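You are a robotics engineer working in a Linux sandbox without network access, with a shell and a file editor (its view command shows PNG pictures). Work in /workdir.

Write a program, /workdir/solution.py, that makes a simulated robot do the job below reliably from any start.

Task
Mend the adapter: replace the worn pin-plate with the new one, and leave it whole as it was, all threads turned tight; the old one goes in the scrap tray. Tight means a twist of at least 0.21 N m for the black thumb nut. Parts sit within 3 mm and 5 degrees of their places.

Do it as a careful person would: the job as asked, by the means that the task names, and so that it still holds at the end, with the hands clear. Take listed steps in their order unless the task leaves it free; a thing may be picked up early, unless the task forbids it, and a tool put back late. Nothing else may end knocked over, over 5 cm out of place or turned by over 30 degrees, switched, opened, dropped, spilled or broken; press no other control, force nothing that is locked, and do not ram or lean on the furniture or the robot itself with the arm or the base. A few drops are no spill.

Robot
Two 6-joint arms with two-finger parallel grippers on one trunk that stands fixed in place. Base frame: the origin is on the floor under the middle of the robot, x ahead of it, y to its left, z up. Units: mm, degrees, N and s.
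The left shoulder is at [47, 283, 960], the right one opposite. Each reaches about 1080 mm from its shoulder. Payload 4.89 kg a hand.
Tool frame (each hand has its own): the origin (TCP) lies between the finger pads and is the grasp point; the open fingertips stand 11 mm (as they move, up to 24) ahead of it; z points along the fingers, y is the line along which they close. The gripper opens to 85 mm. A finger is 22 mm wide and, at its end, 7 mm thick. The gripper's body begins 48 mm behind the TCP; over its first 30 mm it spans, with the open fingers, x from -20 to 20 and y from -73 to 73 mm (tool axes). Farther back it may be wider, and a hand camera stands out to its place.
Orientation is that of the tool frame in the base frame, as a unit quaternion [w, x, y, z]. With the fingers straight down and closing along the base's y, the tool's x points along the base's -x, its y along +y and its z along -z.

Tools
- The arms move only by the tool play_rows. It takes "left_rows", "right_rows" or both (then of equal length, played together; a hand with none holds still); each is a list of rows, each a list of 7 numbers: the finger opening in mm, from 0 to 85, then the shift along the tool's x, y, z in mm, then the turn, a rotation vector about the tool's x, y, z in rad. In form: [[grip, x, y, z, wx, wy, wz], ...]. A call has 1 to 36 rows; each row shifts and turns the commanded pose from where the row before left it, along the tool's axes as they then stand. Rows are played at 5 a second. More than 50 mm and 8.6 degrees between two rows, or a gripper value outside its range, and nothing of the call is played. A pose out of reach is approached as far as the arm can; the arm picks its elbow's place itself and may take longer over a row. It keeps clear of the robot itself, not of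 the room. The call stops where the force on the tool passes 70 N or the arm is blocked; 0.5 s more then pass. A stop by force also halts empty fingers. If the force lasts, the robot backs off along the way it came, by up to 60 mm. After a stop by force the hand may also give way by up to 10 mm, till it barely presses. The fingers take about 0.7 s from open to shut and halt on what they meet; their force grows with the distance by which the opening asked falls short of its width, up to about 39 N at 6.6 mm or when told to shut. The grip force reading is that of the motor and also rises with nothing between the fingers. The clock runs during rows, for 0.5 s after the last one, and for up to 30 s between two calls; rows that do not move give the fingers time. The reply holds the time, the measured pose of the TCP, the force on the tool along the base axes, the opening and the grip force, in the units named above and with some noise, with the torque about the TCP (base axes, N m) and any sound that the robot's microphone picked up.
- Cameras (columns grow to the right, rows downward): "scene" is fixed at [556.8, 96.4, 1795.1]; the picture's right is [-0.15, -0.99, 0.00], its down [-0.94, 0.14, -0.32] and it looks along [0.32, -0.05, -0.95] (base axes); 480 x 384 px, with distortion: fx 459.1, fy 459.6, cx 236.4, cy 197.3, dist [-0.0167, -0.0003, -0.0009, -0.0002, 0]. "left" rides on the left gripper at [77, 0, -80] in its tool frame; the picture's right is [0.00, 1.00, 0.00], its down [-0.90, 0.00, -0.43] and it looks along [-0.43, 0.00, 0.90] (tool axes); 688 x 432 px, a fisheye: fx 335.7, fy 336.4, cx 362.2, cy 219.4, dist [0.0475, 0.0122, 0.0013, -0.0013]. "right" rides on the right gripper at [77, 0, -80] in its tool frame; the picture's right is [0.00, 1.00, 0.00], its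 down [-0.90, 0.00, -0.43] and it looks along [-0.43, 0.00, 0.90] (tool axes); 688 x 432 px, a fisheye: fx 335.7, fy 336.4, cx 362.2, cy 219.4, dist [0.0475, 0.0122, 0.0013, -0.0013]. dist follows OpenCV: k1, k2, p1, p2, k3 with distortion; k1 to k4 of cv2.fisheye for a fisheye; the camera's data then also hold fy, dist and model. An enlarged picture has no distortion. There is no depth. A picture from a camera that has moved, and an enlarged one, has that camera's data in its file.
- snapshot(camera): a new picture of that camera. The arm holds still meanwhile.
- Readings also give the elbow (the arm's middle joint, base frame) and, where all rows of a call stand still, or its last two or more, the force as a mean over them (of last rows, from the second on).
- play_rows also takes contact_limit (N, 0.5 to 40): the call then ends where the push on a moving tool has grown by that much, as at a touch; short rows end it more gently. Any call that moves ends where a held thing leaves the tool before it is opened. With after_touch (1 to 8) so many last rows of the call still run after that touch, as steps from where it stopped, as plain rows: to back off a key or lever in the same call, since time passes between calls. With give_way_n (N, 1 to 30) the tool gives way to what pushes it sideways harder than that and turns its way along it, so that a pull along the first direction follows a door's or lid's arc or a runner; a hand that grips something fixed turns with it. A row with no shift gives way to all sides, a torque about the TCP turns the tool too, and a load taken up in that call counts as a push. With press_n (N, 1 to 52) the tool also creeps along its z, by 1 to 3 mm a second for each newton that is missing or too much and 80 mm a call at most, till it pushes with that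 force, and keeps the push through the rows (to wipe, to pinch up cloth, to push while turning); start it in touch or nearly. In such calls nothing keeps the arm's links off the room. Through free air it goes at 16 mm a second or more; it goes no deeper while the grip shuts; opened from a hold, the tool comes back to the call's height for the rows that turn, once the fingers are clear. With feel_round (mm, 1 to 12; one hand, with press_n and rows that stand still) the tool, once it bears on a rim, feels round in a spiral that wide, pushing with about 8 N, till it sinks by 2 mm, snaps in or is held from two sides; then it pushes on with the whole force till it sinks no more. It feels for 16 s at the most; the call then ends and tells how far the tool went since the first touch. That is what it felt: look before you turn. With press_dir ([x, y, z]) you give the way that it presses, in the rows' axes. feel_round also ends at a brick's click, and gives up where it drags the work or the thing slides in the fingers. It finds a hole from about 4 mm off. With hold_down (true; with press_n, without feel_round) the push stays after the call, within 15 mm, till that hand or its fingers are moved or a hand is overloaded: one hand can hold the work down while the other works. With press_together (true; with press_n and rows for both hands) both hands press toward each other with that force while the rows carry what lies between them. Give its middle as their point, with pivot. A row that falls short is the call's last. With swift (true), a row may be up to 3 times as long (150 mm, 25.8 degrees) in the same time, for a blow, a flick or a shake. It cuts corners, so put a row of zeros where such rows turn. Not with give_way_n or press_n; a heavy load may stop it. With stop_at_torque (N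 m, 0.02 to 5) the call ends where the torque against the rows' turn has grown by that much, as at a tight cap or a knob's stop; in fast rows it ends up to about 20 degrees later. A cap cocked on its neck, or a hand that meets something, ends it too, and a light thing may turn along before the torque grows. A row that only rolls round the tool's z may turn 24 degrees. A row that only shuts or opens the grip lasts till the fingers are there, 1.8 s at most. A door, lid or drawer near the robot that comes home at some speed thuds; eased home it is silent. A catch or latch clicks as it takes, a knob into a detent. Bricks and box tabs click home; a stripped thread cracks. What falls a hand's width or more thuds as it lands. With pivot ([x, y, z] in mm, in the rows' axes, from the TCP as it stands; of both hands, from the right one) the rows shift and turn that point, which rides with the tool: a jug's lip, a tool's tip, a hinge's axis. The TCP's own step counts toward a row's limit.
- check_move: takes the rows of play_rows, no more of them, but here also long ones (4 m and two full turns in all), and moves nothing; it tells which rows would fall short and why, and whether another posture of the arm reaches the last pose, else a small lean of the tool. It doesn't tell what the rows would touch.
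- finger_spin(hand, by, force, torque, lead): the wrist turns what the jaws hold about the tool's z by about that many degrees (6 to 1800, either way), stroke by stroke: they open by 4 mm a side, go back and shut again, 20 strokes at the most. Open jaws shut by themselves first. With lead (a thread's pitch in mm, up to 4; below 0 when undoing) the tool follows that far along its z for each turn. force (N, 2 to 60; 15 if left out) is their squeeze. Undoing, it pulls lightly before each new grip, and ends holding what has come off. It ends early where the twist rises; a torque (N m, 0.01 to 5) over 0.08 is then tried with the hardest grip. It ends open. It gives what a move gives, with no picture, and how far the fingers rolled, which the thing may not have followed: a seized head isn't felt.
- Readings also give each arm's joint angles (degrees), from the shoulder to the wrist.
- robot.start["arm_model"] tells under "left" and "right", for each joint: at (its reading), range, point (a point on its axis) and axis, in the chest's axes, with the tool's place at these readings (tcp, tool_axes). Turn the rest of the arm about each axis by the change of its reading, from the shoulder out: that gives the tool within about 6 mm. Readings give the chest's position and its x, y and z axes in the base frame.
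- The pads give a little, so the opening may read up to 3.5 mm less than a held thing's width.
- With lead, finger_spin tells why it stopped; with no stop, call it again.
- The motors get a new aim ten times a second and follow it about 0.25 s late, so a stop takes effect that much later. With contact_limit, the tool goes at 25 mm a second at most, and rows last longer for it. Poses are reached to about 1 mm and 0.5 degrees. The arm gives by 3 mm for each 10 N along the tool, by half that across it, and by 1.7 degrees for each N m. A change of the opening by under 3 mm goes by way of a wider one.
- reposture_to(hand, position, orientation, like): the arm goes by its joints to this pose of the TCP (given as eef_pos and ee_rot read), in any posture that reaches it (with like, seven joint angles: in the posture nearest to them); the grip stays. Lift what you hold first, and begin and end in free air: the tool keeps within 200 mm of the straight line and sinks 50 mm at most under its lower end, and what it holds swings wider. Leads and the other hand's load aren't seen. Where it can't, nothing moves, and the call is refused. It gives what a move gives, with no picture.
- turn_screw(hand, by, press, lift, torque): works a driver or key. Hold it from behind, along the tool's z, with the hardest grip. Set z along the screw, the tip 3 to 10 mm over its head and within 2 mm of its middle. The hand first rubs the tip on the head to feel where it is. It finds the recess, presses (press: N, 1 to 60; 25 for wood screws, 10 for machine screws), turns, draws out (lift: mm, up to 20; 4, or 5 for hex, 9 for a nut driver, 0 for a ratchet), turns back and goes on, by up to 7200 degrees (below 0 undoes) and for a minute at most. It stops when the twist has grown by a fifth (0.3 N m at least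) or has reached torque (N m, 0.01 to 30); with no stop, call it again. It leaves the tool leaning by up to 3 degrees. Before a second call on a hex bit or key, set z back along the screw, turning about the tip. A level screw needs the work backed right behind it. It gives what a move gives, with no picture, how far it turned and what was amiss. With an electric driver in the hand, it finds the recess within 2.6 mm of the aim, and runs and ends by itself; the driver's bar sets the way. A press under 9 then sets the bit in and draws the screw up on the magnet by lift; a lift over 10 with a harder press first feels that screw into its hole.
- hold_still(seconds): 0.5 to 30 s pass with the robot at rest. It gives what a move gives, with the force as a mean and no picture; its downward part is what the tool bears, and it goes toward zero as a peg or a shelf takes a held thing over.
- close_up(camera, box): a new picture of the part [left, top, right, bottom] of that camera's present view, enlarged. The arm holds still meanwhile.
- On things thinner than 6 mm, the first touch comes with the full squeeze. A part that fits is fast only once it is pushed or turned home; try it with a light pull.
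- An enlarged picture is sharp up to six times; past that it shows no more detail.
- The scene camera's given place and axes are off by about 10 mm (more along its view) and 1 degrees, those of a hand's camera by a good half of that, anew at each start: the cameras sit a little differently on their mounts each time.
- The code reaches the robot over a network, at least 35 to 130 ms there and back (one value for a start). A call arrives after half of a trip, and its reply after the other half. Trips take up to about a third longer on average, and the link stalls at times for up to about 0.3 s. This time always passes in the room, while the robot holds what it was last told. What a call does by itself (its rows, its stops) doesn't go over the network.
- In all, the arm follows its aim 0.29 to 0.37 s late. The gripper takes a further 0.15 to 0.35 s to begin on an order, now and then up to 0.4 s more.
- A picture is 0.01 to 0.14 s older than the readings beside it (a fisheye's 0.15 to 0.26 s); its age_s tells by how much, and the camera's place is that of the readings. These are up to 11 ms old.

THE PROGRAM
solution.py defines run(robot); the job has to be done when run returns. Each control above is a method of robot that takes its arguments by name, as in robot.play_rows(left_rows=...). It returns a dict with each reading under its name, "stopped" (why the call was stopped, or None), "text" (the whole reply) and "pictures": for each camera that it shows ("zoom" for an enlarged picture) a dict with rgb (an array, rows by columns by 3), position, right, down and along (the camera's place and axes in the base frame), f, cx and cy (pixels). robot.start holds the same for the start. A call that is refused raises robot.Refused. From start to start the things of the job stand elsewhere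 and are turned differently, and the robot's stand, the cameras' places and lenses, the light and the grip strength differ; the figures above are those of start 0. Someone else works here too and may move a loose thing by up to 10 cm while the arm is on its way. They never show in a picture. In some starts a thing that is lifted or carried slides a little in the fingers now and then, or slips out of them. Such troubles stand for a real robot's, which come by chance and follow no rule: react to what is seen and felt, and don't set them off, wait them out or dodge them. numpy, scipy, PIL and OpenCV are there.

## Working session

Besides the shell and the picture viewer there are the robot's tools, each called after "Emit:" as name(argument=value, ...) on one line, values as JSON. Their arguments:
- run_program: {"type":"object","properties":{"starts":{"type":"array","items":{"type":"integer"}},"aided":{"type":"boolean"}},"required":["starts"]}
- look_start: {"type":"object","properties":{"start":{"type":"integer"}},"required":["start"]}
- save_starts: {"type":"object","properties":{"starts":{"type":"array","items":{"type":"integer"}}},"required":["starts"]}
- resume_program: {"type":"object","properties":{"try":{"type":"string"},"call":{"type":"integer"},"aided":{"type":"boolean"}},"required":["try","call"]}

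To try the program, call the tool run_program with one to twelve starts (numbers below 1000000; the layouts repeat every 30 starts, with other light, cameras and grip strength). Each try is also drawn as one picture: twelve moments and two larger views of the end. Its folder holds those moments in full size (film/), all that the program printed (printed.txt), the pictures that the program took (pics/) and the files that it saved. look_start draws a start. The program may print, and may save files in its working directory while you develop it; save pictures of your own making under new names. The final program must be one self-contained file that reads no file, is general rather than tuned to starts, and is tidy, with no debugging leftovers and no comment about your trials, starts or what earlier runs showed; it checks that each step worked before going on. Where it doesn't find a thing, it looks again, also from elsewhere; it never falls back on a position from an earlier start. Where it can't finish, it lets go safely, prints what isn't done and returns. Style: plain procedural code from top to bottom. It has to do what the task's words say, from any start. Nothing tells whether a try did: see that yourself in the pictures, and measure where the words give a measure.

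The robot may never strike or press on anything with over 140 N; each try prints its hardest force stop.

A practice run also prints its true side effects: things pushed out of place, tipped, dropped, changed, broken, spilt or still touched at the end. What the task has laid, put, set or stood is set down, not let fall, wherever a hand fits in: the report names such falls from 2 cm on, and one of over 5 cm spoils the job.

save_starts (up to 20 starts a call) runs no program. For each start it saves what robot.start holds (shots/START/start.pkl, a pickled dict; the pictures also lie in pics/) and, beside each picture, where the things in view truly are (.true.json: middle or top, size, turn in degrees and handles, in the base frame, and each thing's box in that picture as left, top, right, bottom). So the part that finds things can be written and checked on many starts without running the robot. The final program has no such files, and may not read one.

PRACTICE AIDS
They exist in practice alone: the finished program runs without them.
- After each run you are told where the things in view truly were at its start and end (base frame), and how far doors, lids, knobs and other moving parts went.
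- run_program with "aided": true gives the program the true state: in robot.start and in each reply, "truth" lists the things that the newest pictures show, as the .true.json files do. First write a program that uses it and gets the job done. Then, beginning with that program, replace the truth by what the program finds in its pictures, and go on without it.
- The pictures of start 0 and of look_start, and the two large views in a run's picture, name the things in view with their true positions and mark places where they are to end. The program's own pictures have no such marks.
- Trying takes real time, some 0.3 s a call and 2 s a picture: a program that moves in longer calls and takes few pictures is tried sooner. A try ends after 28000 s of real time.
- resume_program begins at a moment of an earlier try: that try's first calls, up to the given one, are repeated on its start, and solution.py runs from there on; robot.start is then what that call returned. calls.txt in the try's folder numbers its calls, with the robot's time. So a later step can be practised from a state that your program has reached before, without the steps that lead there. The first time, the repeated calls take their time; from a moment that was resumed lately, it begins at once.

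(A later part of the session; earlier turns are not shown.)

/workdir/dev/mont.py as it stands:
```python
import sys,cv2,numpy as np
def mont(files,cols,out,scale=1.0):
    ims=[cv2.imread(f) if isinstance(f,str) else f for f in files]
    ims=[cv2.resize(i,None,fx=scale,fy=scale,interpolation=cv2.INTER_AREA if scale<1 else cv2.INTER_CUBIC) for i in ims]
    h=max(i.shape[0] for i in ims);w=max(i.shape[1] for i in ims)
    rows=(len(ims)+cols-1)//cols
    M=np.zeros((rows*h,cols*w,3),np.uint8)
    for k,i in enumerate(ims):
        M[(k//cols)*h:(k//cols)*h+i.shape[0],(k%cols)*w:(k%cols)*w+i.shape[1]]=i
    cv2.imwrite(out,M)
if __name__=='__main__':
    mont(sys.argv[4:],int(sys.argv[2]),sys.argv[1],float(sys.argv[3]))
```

View /workdir/dev/m1.png

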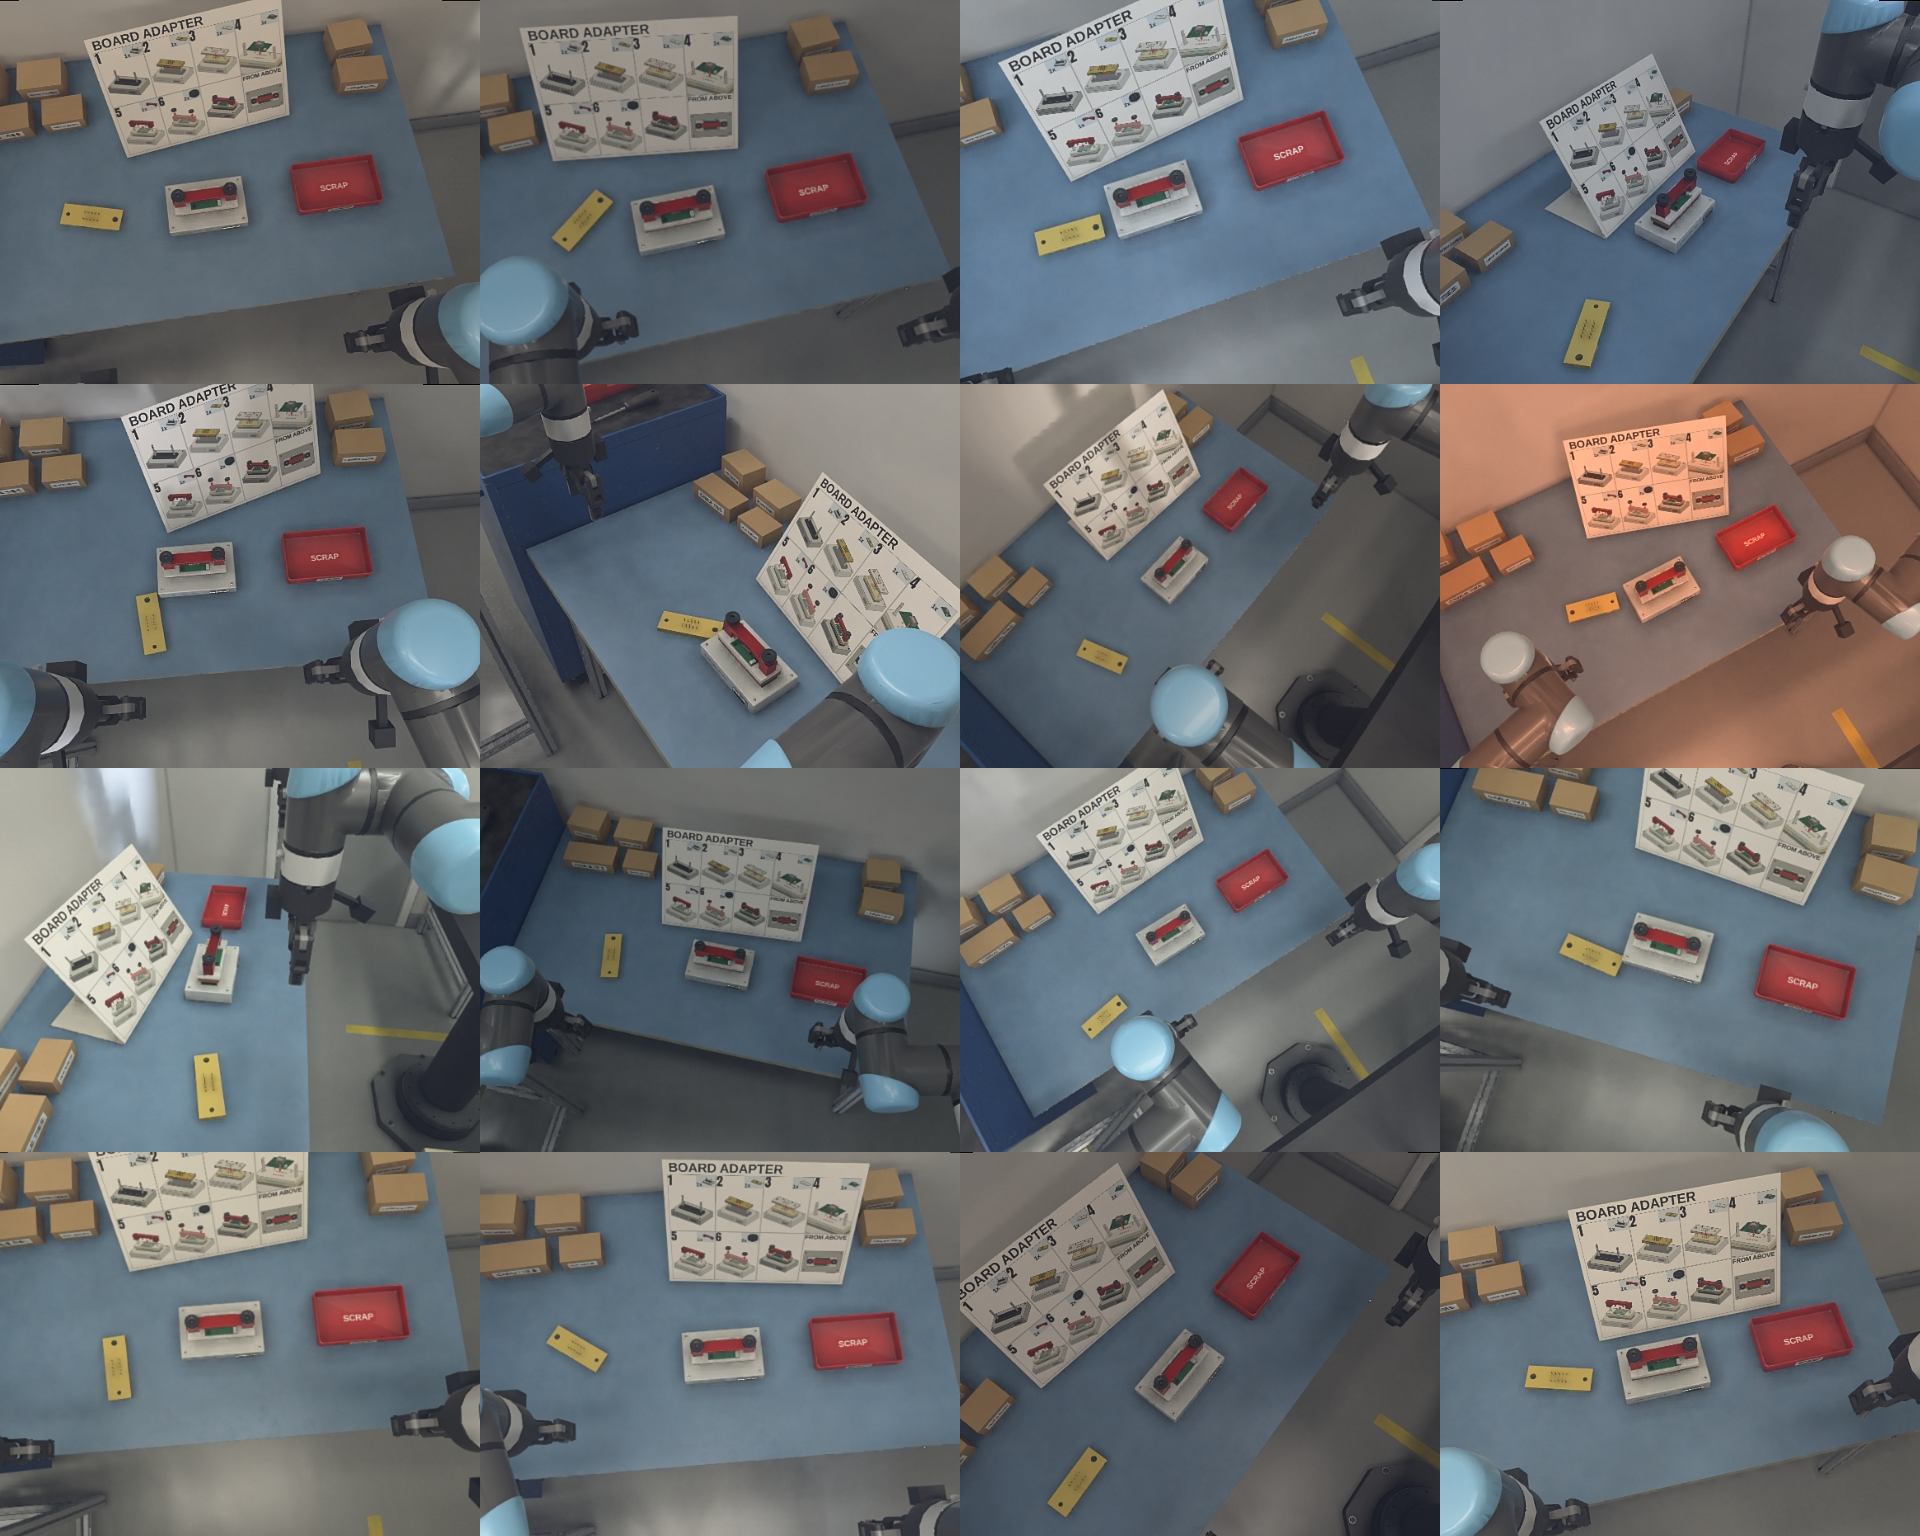

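View /workdir/dev/m2.png

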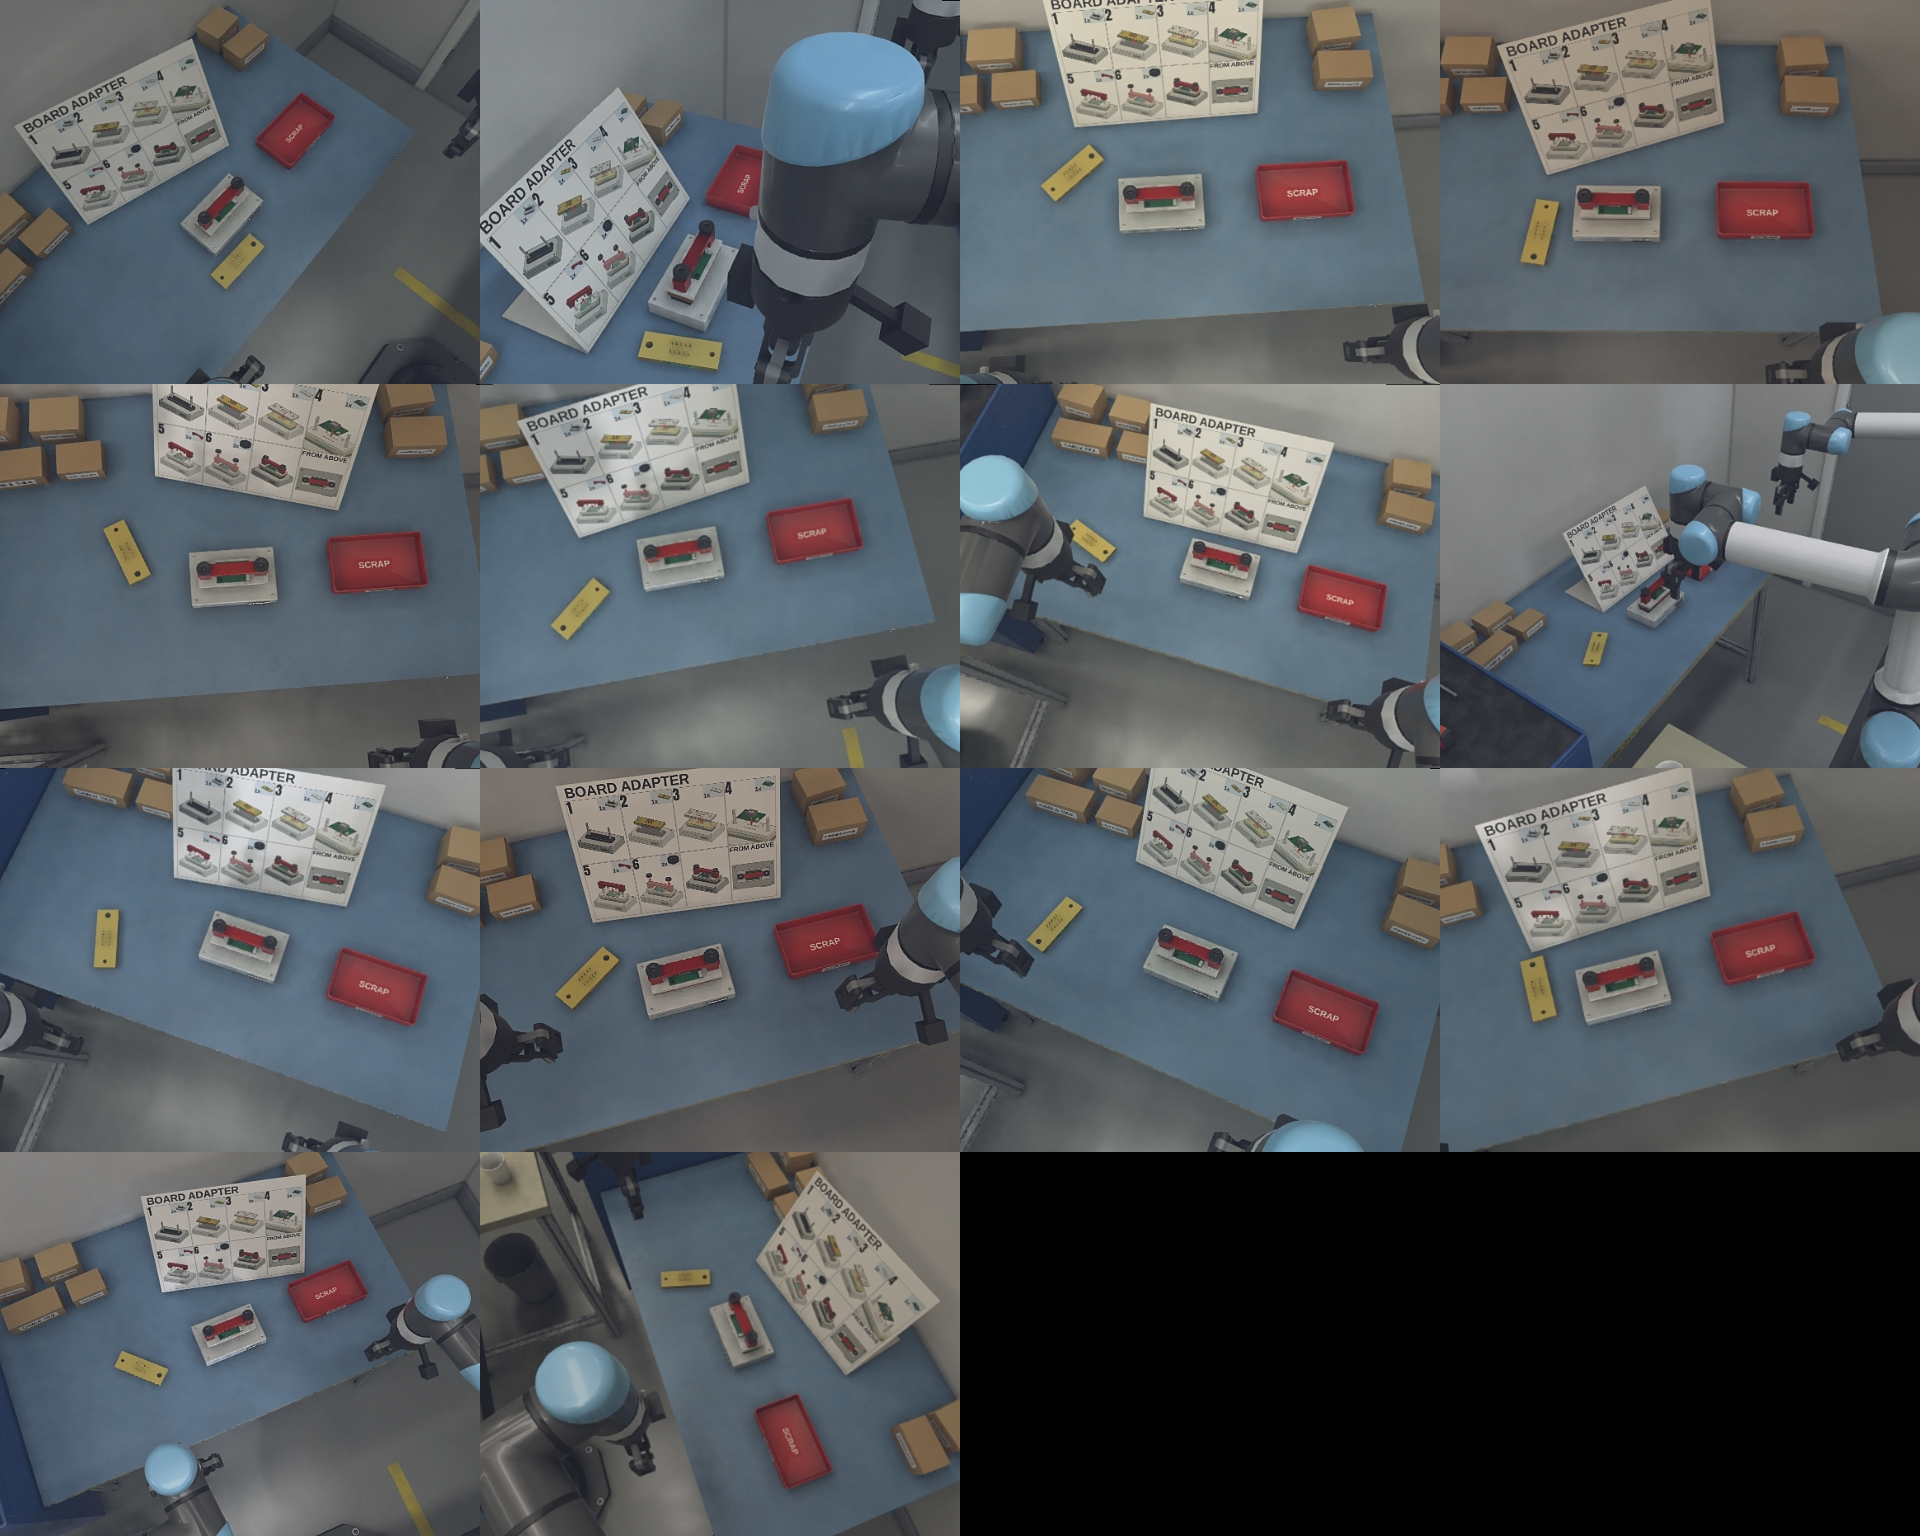

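```bash
cd /workdir && cat > dev/base.py <<'E'
import numpy as np, cv2, pickle
from scipy.spatial.transform import Rotation as Rot

S = {}

def rot_of(q):
    return Rot.from_quat([q[1], q[2], q[3], q[0]]).as_matrix()

def down(yaw):
    """yaw: direction of tool x in base"""
    c, s = np.cos(np.radians(yaw)), np.sin(np.radians(yaw))
    return np.array([[c, s, 0], [s, -c, 0], [0, 0, -1.0]])

def note(r):
    S['r'] = r
    return r

def pose(h):
    r = S['r']
    return np.array(r[h + '_eef_pos'], float), rot_of(r[h + '_ee_rot'])

def rows_to(p0, R0, p1, R1, grip, step=40.0, turn=8.0):
    rv = Rot.from_matrix(R0.T @ R1).as_rotvec()
    n = max(1, int(np.ceil(np.linalg.norm(p1 - p0) / step)), int(np.ceil(np.degrees(np.linalg.norm(rv)) / turn)))
    rows = []
    R = R0
    for i in range(n):
        rows.append([float(grip)] + list(map(float, R.T @ (p1 - p0) / n)) + list(map(float, rv / n)))
        R = R @ Rot.from_rotvec(rv / n).as_matrix()
    return rows

def go(robot, h, p, R, grip, step=40.0, **kw):
    p0, R0 = pose(h)
    rows = rows_to(p0, R0, np.array(p, float), R, grip, step)
    for i in range(0, len(rows), 36):
        r = note(robot.play_rows(**{h + '_rows': rows[i:i + 36]}, **kw))
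        if r['stopped']:
            print('stopped', r['stopped']); break
    return r

def keep(name, r, cam):
    d = dict(r['pictures'][cam]); 
    d['read'] = {k: v for k, v in S['r'].items() if k not in ('pictures', 'arm_model')}
    pickle.dump(d, open(name + '.pkl', 'wb'))
E
cat dev/base.py > solution.py; cat >> solution.py <<'E'

def run(robot):
    note(robot.start)
    for box in ([80,0,300,170],[95,35,190,105],[185,10,290,85],[105,90,210,160],[195,65,295,135],[160,170,255,245],[50,190,135,245]):
        r = robot.close_up(camera='scene', box=box)
        print(r['text'], {k:(v.shape if k=='rgb' else v) for k,v in r['pictures']['zoom'].items()})
    r = go(robot, 'left', [870,105,960], down(180), 85)
    print(r['text'], list(r.keys()), list(r['pictures']))
    r = robot.snapshot(camera='left'); keep('a', r, 'left'); print(r['text'], list(r.keys()))
    r = robot.close_up(camera='left', box=[240,80,480,260]); keep('a_z', r, 'zoom')
    print(r['text'], {k:(v.shape if k=='rgb' else v) for k,v in r['pictures']['zoom'].items()})
    r = go(robot, 'left', [885,105,900], down(180), 85)
    r = robot.snapshot(camera='left'); keep('b', r, 'left')
    r = robot.close_up(camera='left', box=[160,80,560,360]); keep('b_z', r, 'zoom')
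    print(r['text'], {k:(v.shape if k=='rgb' else v) for k,v in r['pictures']['zoom'].items()})
    r = go(robot, 'left', [780,105,900], down(180), 85)
    R = Rot.from_euler('y', -35, degrees=True).as_matrix() @ down(180)
    r = go(robot, 'left', [780,105,860], R, 85)
    print(r['text'])
    r = robot.snapshot(camera='left'); keep('c', r, 'left')
    r = robot.close_up(camera='left', box=[200,120,520,340]); keep('c_z', r, 'zoom')
    r = go(robot, 'left', [780,105,950], down(180), 85)
    r = go(robot, 'left', [900,374,950], down(180), 85)
    r = go(robot, 'left', [900,374,830], down(180), 85)
    r = robot.snapshot(camera='left'); keep('d', r, 'left')
    r = robot.close_up(camera='left', box=[200,120,520,340]); keep('d_z', r, 'zoom')
    print(r.get('truth'))
E
```

```text
(no output)
```

Emit:
run_program(starts=[0], aided=true)

```text
start 0: the program ran to its end; ended at 14 s after 22 calls; force stops 0; side effects: none; picture: runs/003_start0/film.png
truly, at the start (base frame, mm): pin-plate middle [900.0, 374.0, 751.0], turned 75.0 degrees; white guide plate middle [885.0, 105.0, 811.0], turned -90.0 degrees; green reference board middle [885.0, 105.0, 819.0], turned -90.0 degrees; red hold-down bridge middle [885.0, 105.0, 828.0], turned -90.0 degrees; black thumb nut middle [885.0, 161.0, 852.0], turned -90.0 degrees; black thumb nut middle [885.0, 49.0, 852.0], turned -90.0 degrees; worn pin-plate middle [885.0, 105.0, 801.0], turned -90.0 degrees; scrap tray top [895.0, -205.0, 744.0], turned -90.0 degrees
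truly, at the end (base frame, mm): pin-plate middle [900.0, 374.0, 751.0], turned 75.0 degrees; white guide plate middle [885.0, 105.0, 811.0], turned -90.0 degrees; green reference board middle [885.0, 105.0, 819.0], turned -90.0 degrees; red hold-down bridge middle [885.0, 105.0, 828.0], turned -90.0 degrees; black thumb nut middle [885.0, 161.0, 852.0], turned -90.0 degrees; black thumb nut middle [885.0, 49.0, 852.0], turned -90.0 degrees; worn pin-plate middle [885.0, 105.0, 801.0], turned -90.0 degrees; scrap tray top [895.0, -205.0, 744.0], turned -90.0 degrees; adapter base middle [883.0, 105.0, 798.0], turned -90.0 degrees; carton of heat sleeves middle [1175.0, 425.0, 762.0], turned -88.0 degrees; carton of cable ties middle [1165.0, 585.0, 765.0], turned -87.0 degrees; adapter leaflet middle [1165.0, 88.0, 873.0], turned -82.0 degrees; carton of report cards middle [1275.0, 475.0, 770.0], turned -90.0 degrees
 0.0]
left_moment: [-0.01, 0.0, 0.04]
left_width: 84.9
left_gripper_force: 0.1
left_joint angles: [16.9, 41.9, 0.0, 92.0, 167.6, 99.5, 13.8]
left_elbow: [329.5, 327.1, 1278.2]
right_eef_pos: [544.1, -133.9, 1102.7]
right_ee_rot: [0.0, 0.0, 1.0, 0.001]
right_ft_force: [0.3, 0.6, 0.0]
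right_moment: [-0.02, 0.0, -0.02]
right_width: 85.3
right_gripper_force: 0.1
right_joint angles: [16.8, 7.5, 0.0, 87.9, 95.4, 89.9, 16.8]
right_elbow: [108.8, -396.0, 1382.7]
left joints allow a turn about the tool's z of: [190.0, -160.0]
chest position: [-0.2, 0.0, 960.0]
chest axes: [[1.0, 0.0, 0.0001], [0.0, 1.0, 0.0], [-0.0001, 0.0, 1.0]]
[{'name': 'pin-plate', 'centre': [900.0, 374.0, 751.0], 'size': [140.0, 50.0, 22.0], 'yaw': 75.0, 'tilt': 0, 'foot_top_z': [740.0, 762.0]}, {'name': 'white guide plate', 'centre': [885.0, 105.0, 811.0], 'size': [140.0, 54.0, 18.0], 'yaw': -90.0, 'tilt': 0, 'foot_top_z': [802.0, 820.0]}, {'name': 'green reference board', 'centre': [885.0, 105.0, 819.0], 'size': [68.0, 44.0, 14.0], 'yaw': -90.0, 'tilt': 0, 'foot_top_z': [812.0, 826.0]}, {'name': 'red hold-down bridge', 'centre': [885.0, 105.0, 828.0], 'size': [140.0, 24.0, 32.0], 'yaw': -90.0, 'tilt': 0, 'foot_top_z': [812.0, 844.0]}, {'name': 'black thumb nut', 'centre': [885.0, 161.0, 852.0], 'size': [30.0, 30.0, 16.0], 'yaw': -90.0, 'tilt': 0, 'foot_top_z': [844.0, 860.0]}, {'name': 'black thumb nut', 'centre': [885.0, 49.0, 852.0], 'size': [30.0, 30.0, 16.0], 'yaw': -90.0, 'tilt': 0, 'foot_top_z': [844.0, 860.0]}, {'name': 'worn pin-plate', 'centre': [885.0, 105.0, 801.0], 'size': [140.0, 50.0, 22.0], 'yaw': -90.0, 'tilt': 0, 'foot_top_z': [790.0, 812.0]}, {'name': 'scrap tray', 'top': [895.0, -205.0, 744.0], 'size': [192.0, 112.0], 'yaw': -90.0}, {'name': 'adapter base', 'centre': [883.0, 105.0, 798.0], 'size': [180.0, 119.0, 115.0], 'yaw': -90.0, 'tilt': 0, 'foot_top_z': [740.0, 855.0]}, {'name': 'carton of heat sleeves', 'centre': [1175.0, 425.0, 762.0], 'size': [100.0, 70.0, 45.0], 'yaw': -88.0, 'tilt': 0, 'foot_top_z': [740.0, 785.0]}, {'name': 'carton of cable ties', 'centre':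 [1165.0, 585.0, 765.0], 'size': [160.0, 70.0, 50.0], 'yaw': -87.0, 'tilt': 0, 'foot_top_z': [740.0, 790.0]}, {'name': 'adapter leaflet', 'centre': [1165.0, 88.0, 873.0], 'size': [420.0, 193.0, 265.0], 'yaw': -82.0, 'tilt': 0, 'foot_top_z': [740.0, 1005.0]}, {'name': 'carton of report cards', 'centre': [1275.0, 475.0, 770.0], 'size': [110.0, 80.0, 60.0], 'yaw': -90.0, 'tilt': 0, 'foot_top_z': [740.0, 800.0]}]
```

```bash
cd /workdir; ls -R runs/003_start0; cat runs/003_start0/calls.txt; head -c 9000 runs/003_start0/printed.txt | cut -c1-700 | grep -v '^right_\|^chest'
```

```text
runs/003_start0:
a.pkl
a_z.pkl
b.pkl
b_z.pkl
c.pkl
c_z.pkl
calls.txt
d.pkl
d_z.pkl
film
film.png
pics
printed.txt
solution.py

runs/003_start0/film:
00_0s.png
01_0s.png
02_6s.png
03_6s.png
04_6s.png
05_6s.png
06_12s.png
07_12s.png
08_12s.png
09_12s.png
10_14s.png
11_14s.png

runs/003_start0/pics:
000_left.json
000_left.png
000_right.json
000_right.png
000_scene.json
000_scene.png
001_zoom.json
001_zoom.png
002_zoom.json
002_zoom.png
003_zoom.json
003_zoom.png
004_zoom.json
004_zoom.png
005_zoom.json
005_zoom.png
006_zoom.json
006_zoom.png
007_zoom.json
007_zoom.png
009_left.json
009_left.png
010_zoom.json
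010_zoom.png
012_left.json
012_left.png
013_zoom.json
013_zoom.png
017_left.json
017_left.png
018_zoom.json
018_zoom.png
023_left.json
023_left.png
024_zoom.json
024_zoom.png
1 0.1 s close_up
2 0.1 s close_up
3 0.2 s close_up
4 0.3 s close_up
5 0.3 s close_up
6 0.4 s close_up
7 0.5 s close_up
8 3.4 s play_rows
9 3.4 s snapshot
10 3.5 s close_up
11 4.6 s play_rows
12 4.7 s snapshot
13 4.8 s close_up
14 6.1 s play_rows
15 7.8 s play_rows
16 7.9 s snapshot
17 7.9 s close_up
18 9.7 s play_rows
19 12.2 s play_rows
20 13.7 s play_rows
21 13.8 s snapshot
22 13.9 s close_up
2.17 times; it has an f, cx and cy of its own {'position': array([ 556.8,   96.4, 1795.1]), 'right': array([-0.1489, -0.9889,  0.    ]), 'down': array([-0.9354,  0.1408, -0.3242]), 'along': array([ 0.3206, -0.0483, -0.946 ]), 'f': 998.1, 'cx': 341.2, 'cy': 430.5, 'age_s': 0.092, 'rgb': (384, 480, 3)}
5.03 times; it has an f, cx and cy of its own {'position': array([ 556.8,   96.4, 1795.1]), 'right': array([-0.1489, -0.9889,  0.    ]), 'down': array([-0.9354,  0.1408, -0.3242]), 'along': array([ 0.3206, -0.0483, -0.946 ]), 'f': 2309.5, 'cx': 713.3, 'cy': 832.6, 'age_s': 0.095, 'rgb': (384, 480, 3)}
4.56 times; it has an f, cx and cy of its own {'position': array([ 556.8,   96.4, 1795.1]), 'right': array([-0.1489, -0.9889,  0.    ]), 'down': array([-0.9354,  0.1408, -0.3242]), 'along': array([ 0.3206, -0.0483, -0.946 ]), 'f': 2093.9, 'cx': 234.8, 'cy': 875.2, 'age_s': 0.089, 'rgb': (384, 480, 3)}
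4.56 times; it has an f, cx and cy of its own {'position': array([ 556.8,   96.4, 1795.1]), 'right': array([-0.1489, -0.9889,  0.    ]), 'down': array([-0.9354,  0.1408, -0.3242]), 'along': array([ 0.3206, -0.0483, -0.946 ]), 'f': 2093.9, 'cx': 600.4, 'cy': 521.5, 'age_s': 0.092, 'rgb': (384, 480, 3)}
4.79 times; it has an f, cx and cy of its own {'position': array([ 556.8,   96.4, 1795.1]), 'right': array([-0.1489, -0.9889,  0.    ]), 'down': array([-0.9354,  0.1408, -0.3242]), 'along': array([ 0.3206, -0.0483, -0.946 ]), 'f': 2201.0, 'cx': 198.5, 'cy': 658.1, 'age_s': 0.095, 'rgb': (384, 480, 3)}
5.05 times; it has an f, cx and cy of its own {'position': array([ 556.8,   96.4, 1795.1]), 'right': array([-0.1489, -0.9889,  0.    ]), 'down': array([-0.9354,  0.1408, -0.3242]), 'along': array([ 0.3206, -0.0483, -0.946 ]), 'f': 2319.5, 'cx': 386.1, 'cy': 140.2, 'age_s': 0.108, 'rgb': (384, 480, 3)}
5.61 times; it has an f, cx and cy of its own {'position': array([ 556.8,   96.4, 1795.1]), 'right': array([-0.1489, -0.9889,  0.    ]), 'down': array([-0.9354,  0.1408, -0.3242]), 'along': array([ 0.3206, -0.0483, -0.946 ]), 'f': 2577.0, 'cx': 1049.3, 'cy': 77.9, 'age_s': 0.101, 'rgb': (384, 480, 3)}
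time: 3.4
left_eef_pos: [868.2, 106.7, 958.6]
left_ee_rot: [-0.001, 0.0, 1.0, 0.001]
left_ft_force: [0.6, -0.4, -0.4]
left_moment: [0.02, 0.03, -0.03]
left_width: 84.9
left_gripper_force: 0.0
left_joint angles: [12.3, 59.4, 0.0, 26.9, 86.2, 90.0, 12.3]
left_elbow: [414.6, 332.3, 1175.7]
left joints allow a turn about the tool's z of: [180.0, -160.0]
taken ['stopped', 'text', 'taken', 'truth', 'pictures']
2.62 times; it has an f, cx and cy of its own {'position': array([ 792.6,  107.9, 1038.8]), 'right': array([8.0e-04, 1.0e+00, 1.3e-03]), 'down': array([ 0.9033, -0.0013,  0.429 ]), 'along': array([ 4.290e-01,  9.000e-04, -9.033e-01]), 'f': 880.5, 'cx': 350.7, 'cy': 488.2, 'age_s': 0.229, 'rgb': (688, 688, 3)}
1.46 times; it has an f, cx and cy of its own {'position': array([809.9, 105.6, 981.4]), 'right': array([6.0e-04, 1.0e+00, 1.1e-03]), 'down': array([ 0.9031, -0.001 ,  0.4295]), 'along': array([ 4.295e-01,  8.000e-04, -9.031e-01]), 'f': 490.3, 'cx': 348.6, 'cy': 342.6, 'age_s': 0.232, 'rgb': (688, 688, 3)}
time: 7.8
left_eef_pos: [780.7, 102.9, 861.3]
left_ee_rot: [0.299, 0.001, 0.954, 0.0]
left_ft_force: [0.5, 0.0, 0.0]
left_moment: [-0.01, 0.0, 0.04]
left_width: 84.9
left_gripper_force: 0.1
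left_joint angles: [16.9, 41.9, 0.0, 92.0, 167.6, 99.5, 13.8]
left_elbow: [329.5, 327.1, 1278.2]
left joints allow a turn about the tool's z of: [190.0, -160.0]
[{'name': 'pin-plate', 'centre': [900.0, 374.0, 751.0], 'size': [140.0, 50.0, 22.0], 'yaw': 75.0, 'tilt': 0, 'foot_top_z': [740.0, 762.0]}, {'name': 'white guide plate', 'centre': [885.0, 105.0, 811.0], 'size': [140.0, 54.0, 18.0], 'yaw': -90.0, 'tilt': 0, 'foot_top_z': [802.0, 820.0]}, {'name': 'green reference board', 'centre': [885.0, 105.0, 819.0], 'size': [68.0, 44.0, 14.0], 'yaw': -90.0, 'tilt': 0, 'foot_top_z': [812.0, 826.0]}, {'name': 'red hold-down bridge', 'centre': [885.0, 105.0, 828.0], 'size': [140.0, 24.0, 32.0], 'yaw': -90.0, 'tilt': 0, 'foot_top_z': [812.0, 844.0]}, {'name': 'black thumb nut', 'centre': [885.0, 161.0, 852.0], 'size': [30.0, 30.0, 16.0], 'yaw': -90.0, 'tilt':
```

View /workdir/runs/003_start0/film.png

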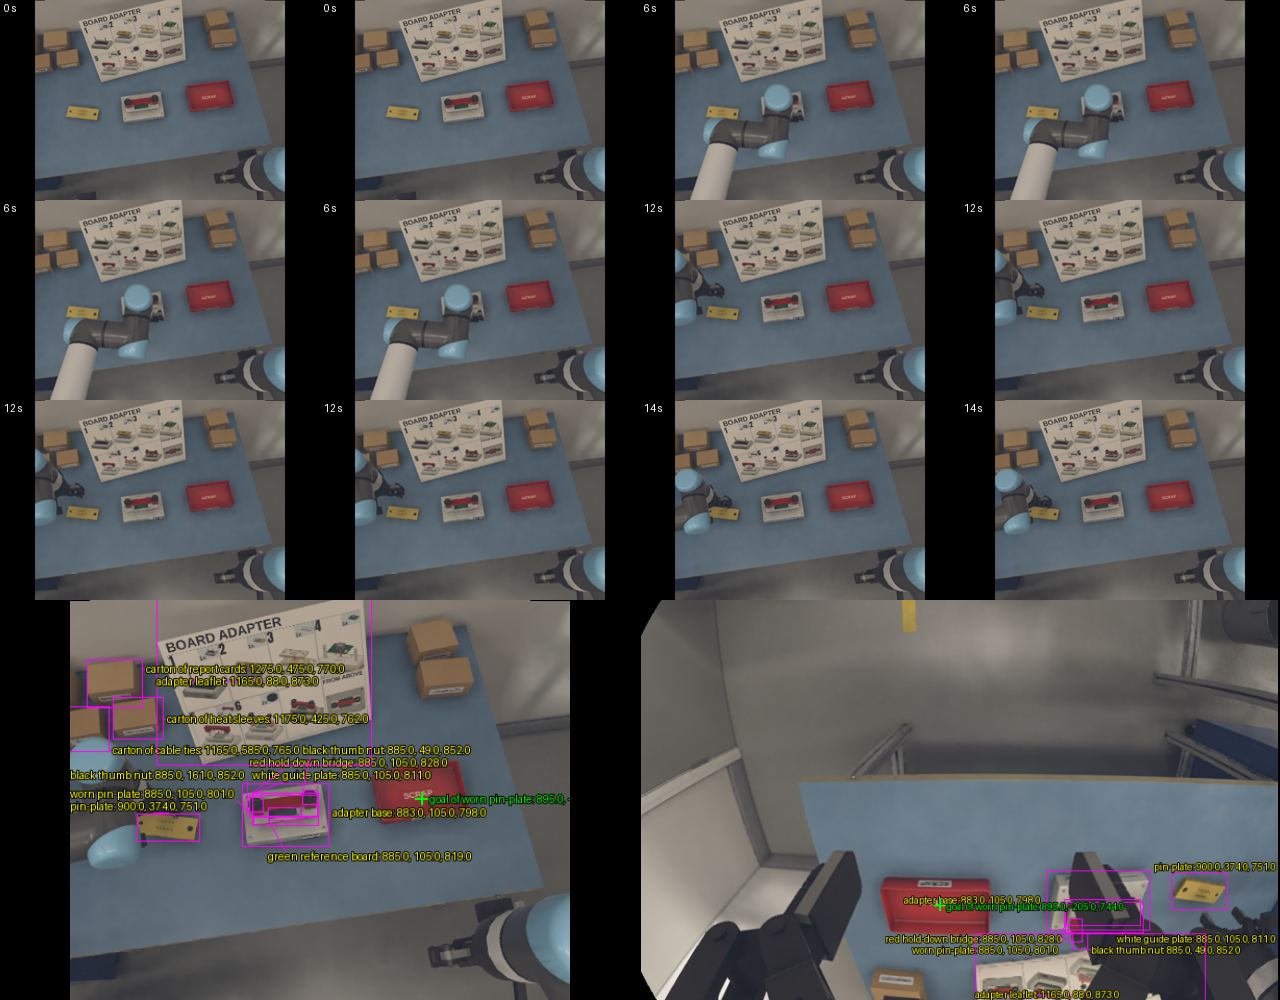

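```bash
cd /workdir && P=runs/003_start0/pics; python3 dev/mont.py dev/m1.png 2 1.7 $P/00[2-5]_zoom.png; python3 dev/mont.py dev/m2.png 2 1.2 $P/010_zoom.png $P/013_zoom.png $P/018_zoom.png $P/024_zoom.png;  python3 dev/mont.py dev/m3.png 2 1 $P/009_left.png $P/012_left.png $P/017_left.png $P/023_left.png $P/00[67]_zoom.png
```

```text
(no output)
```

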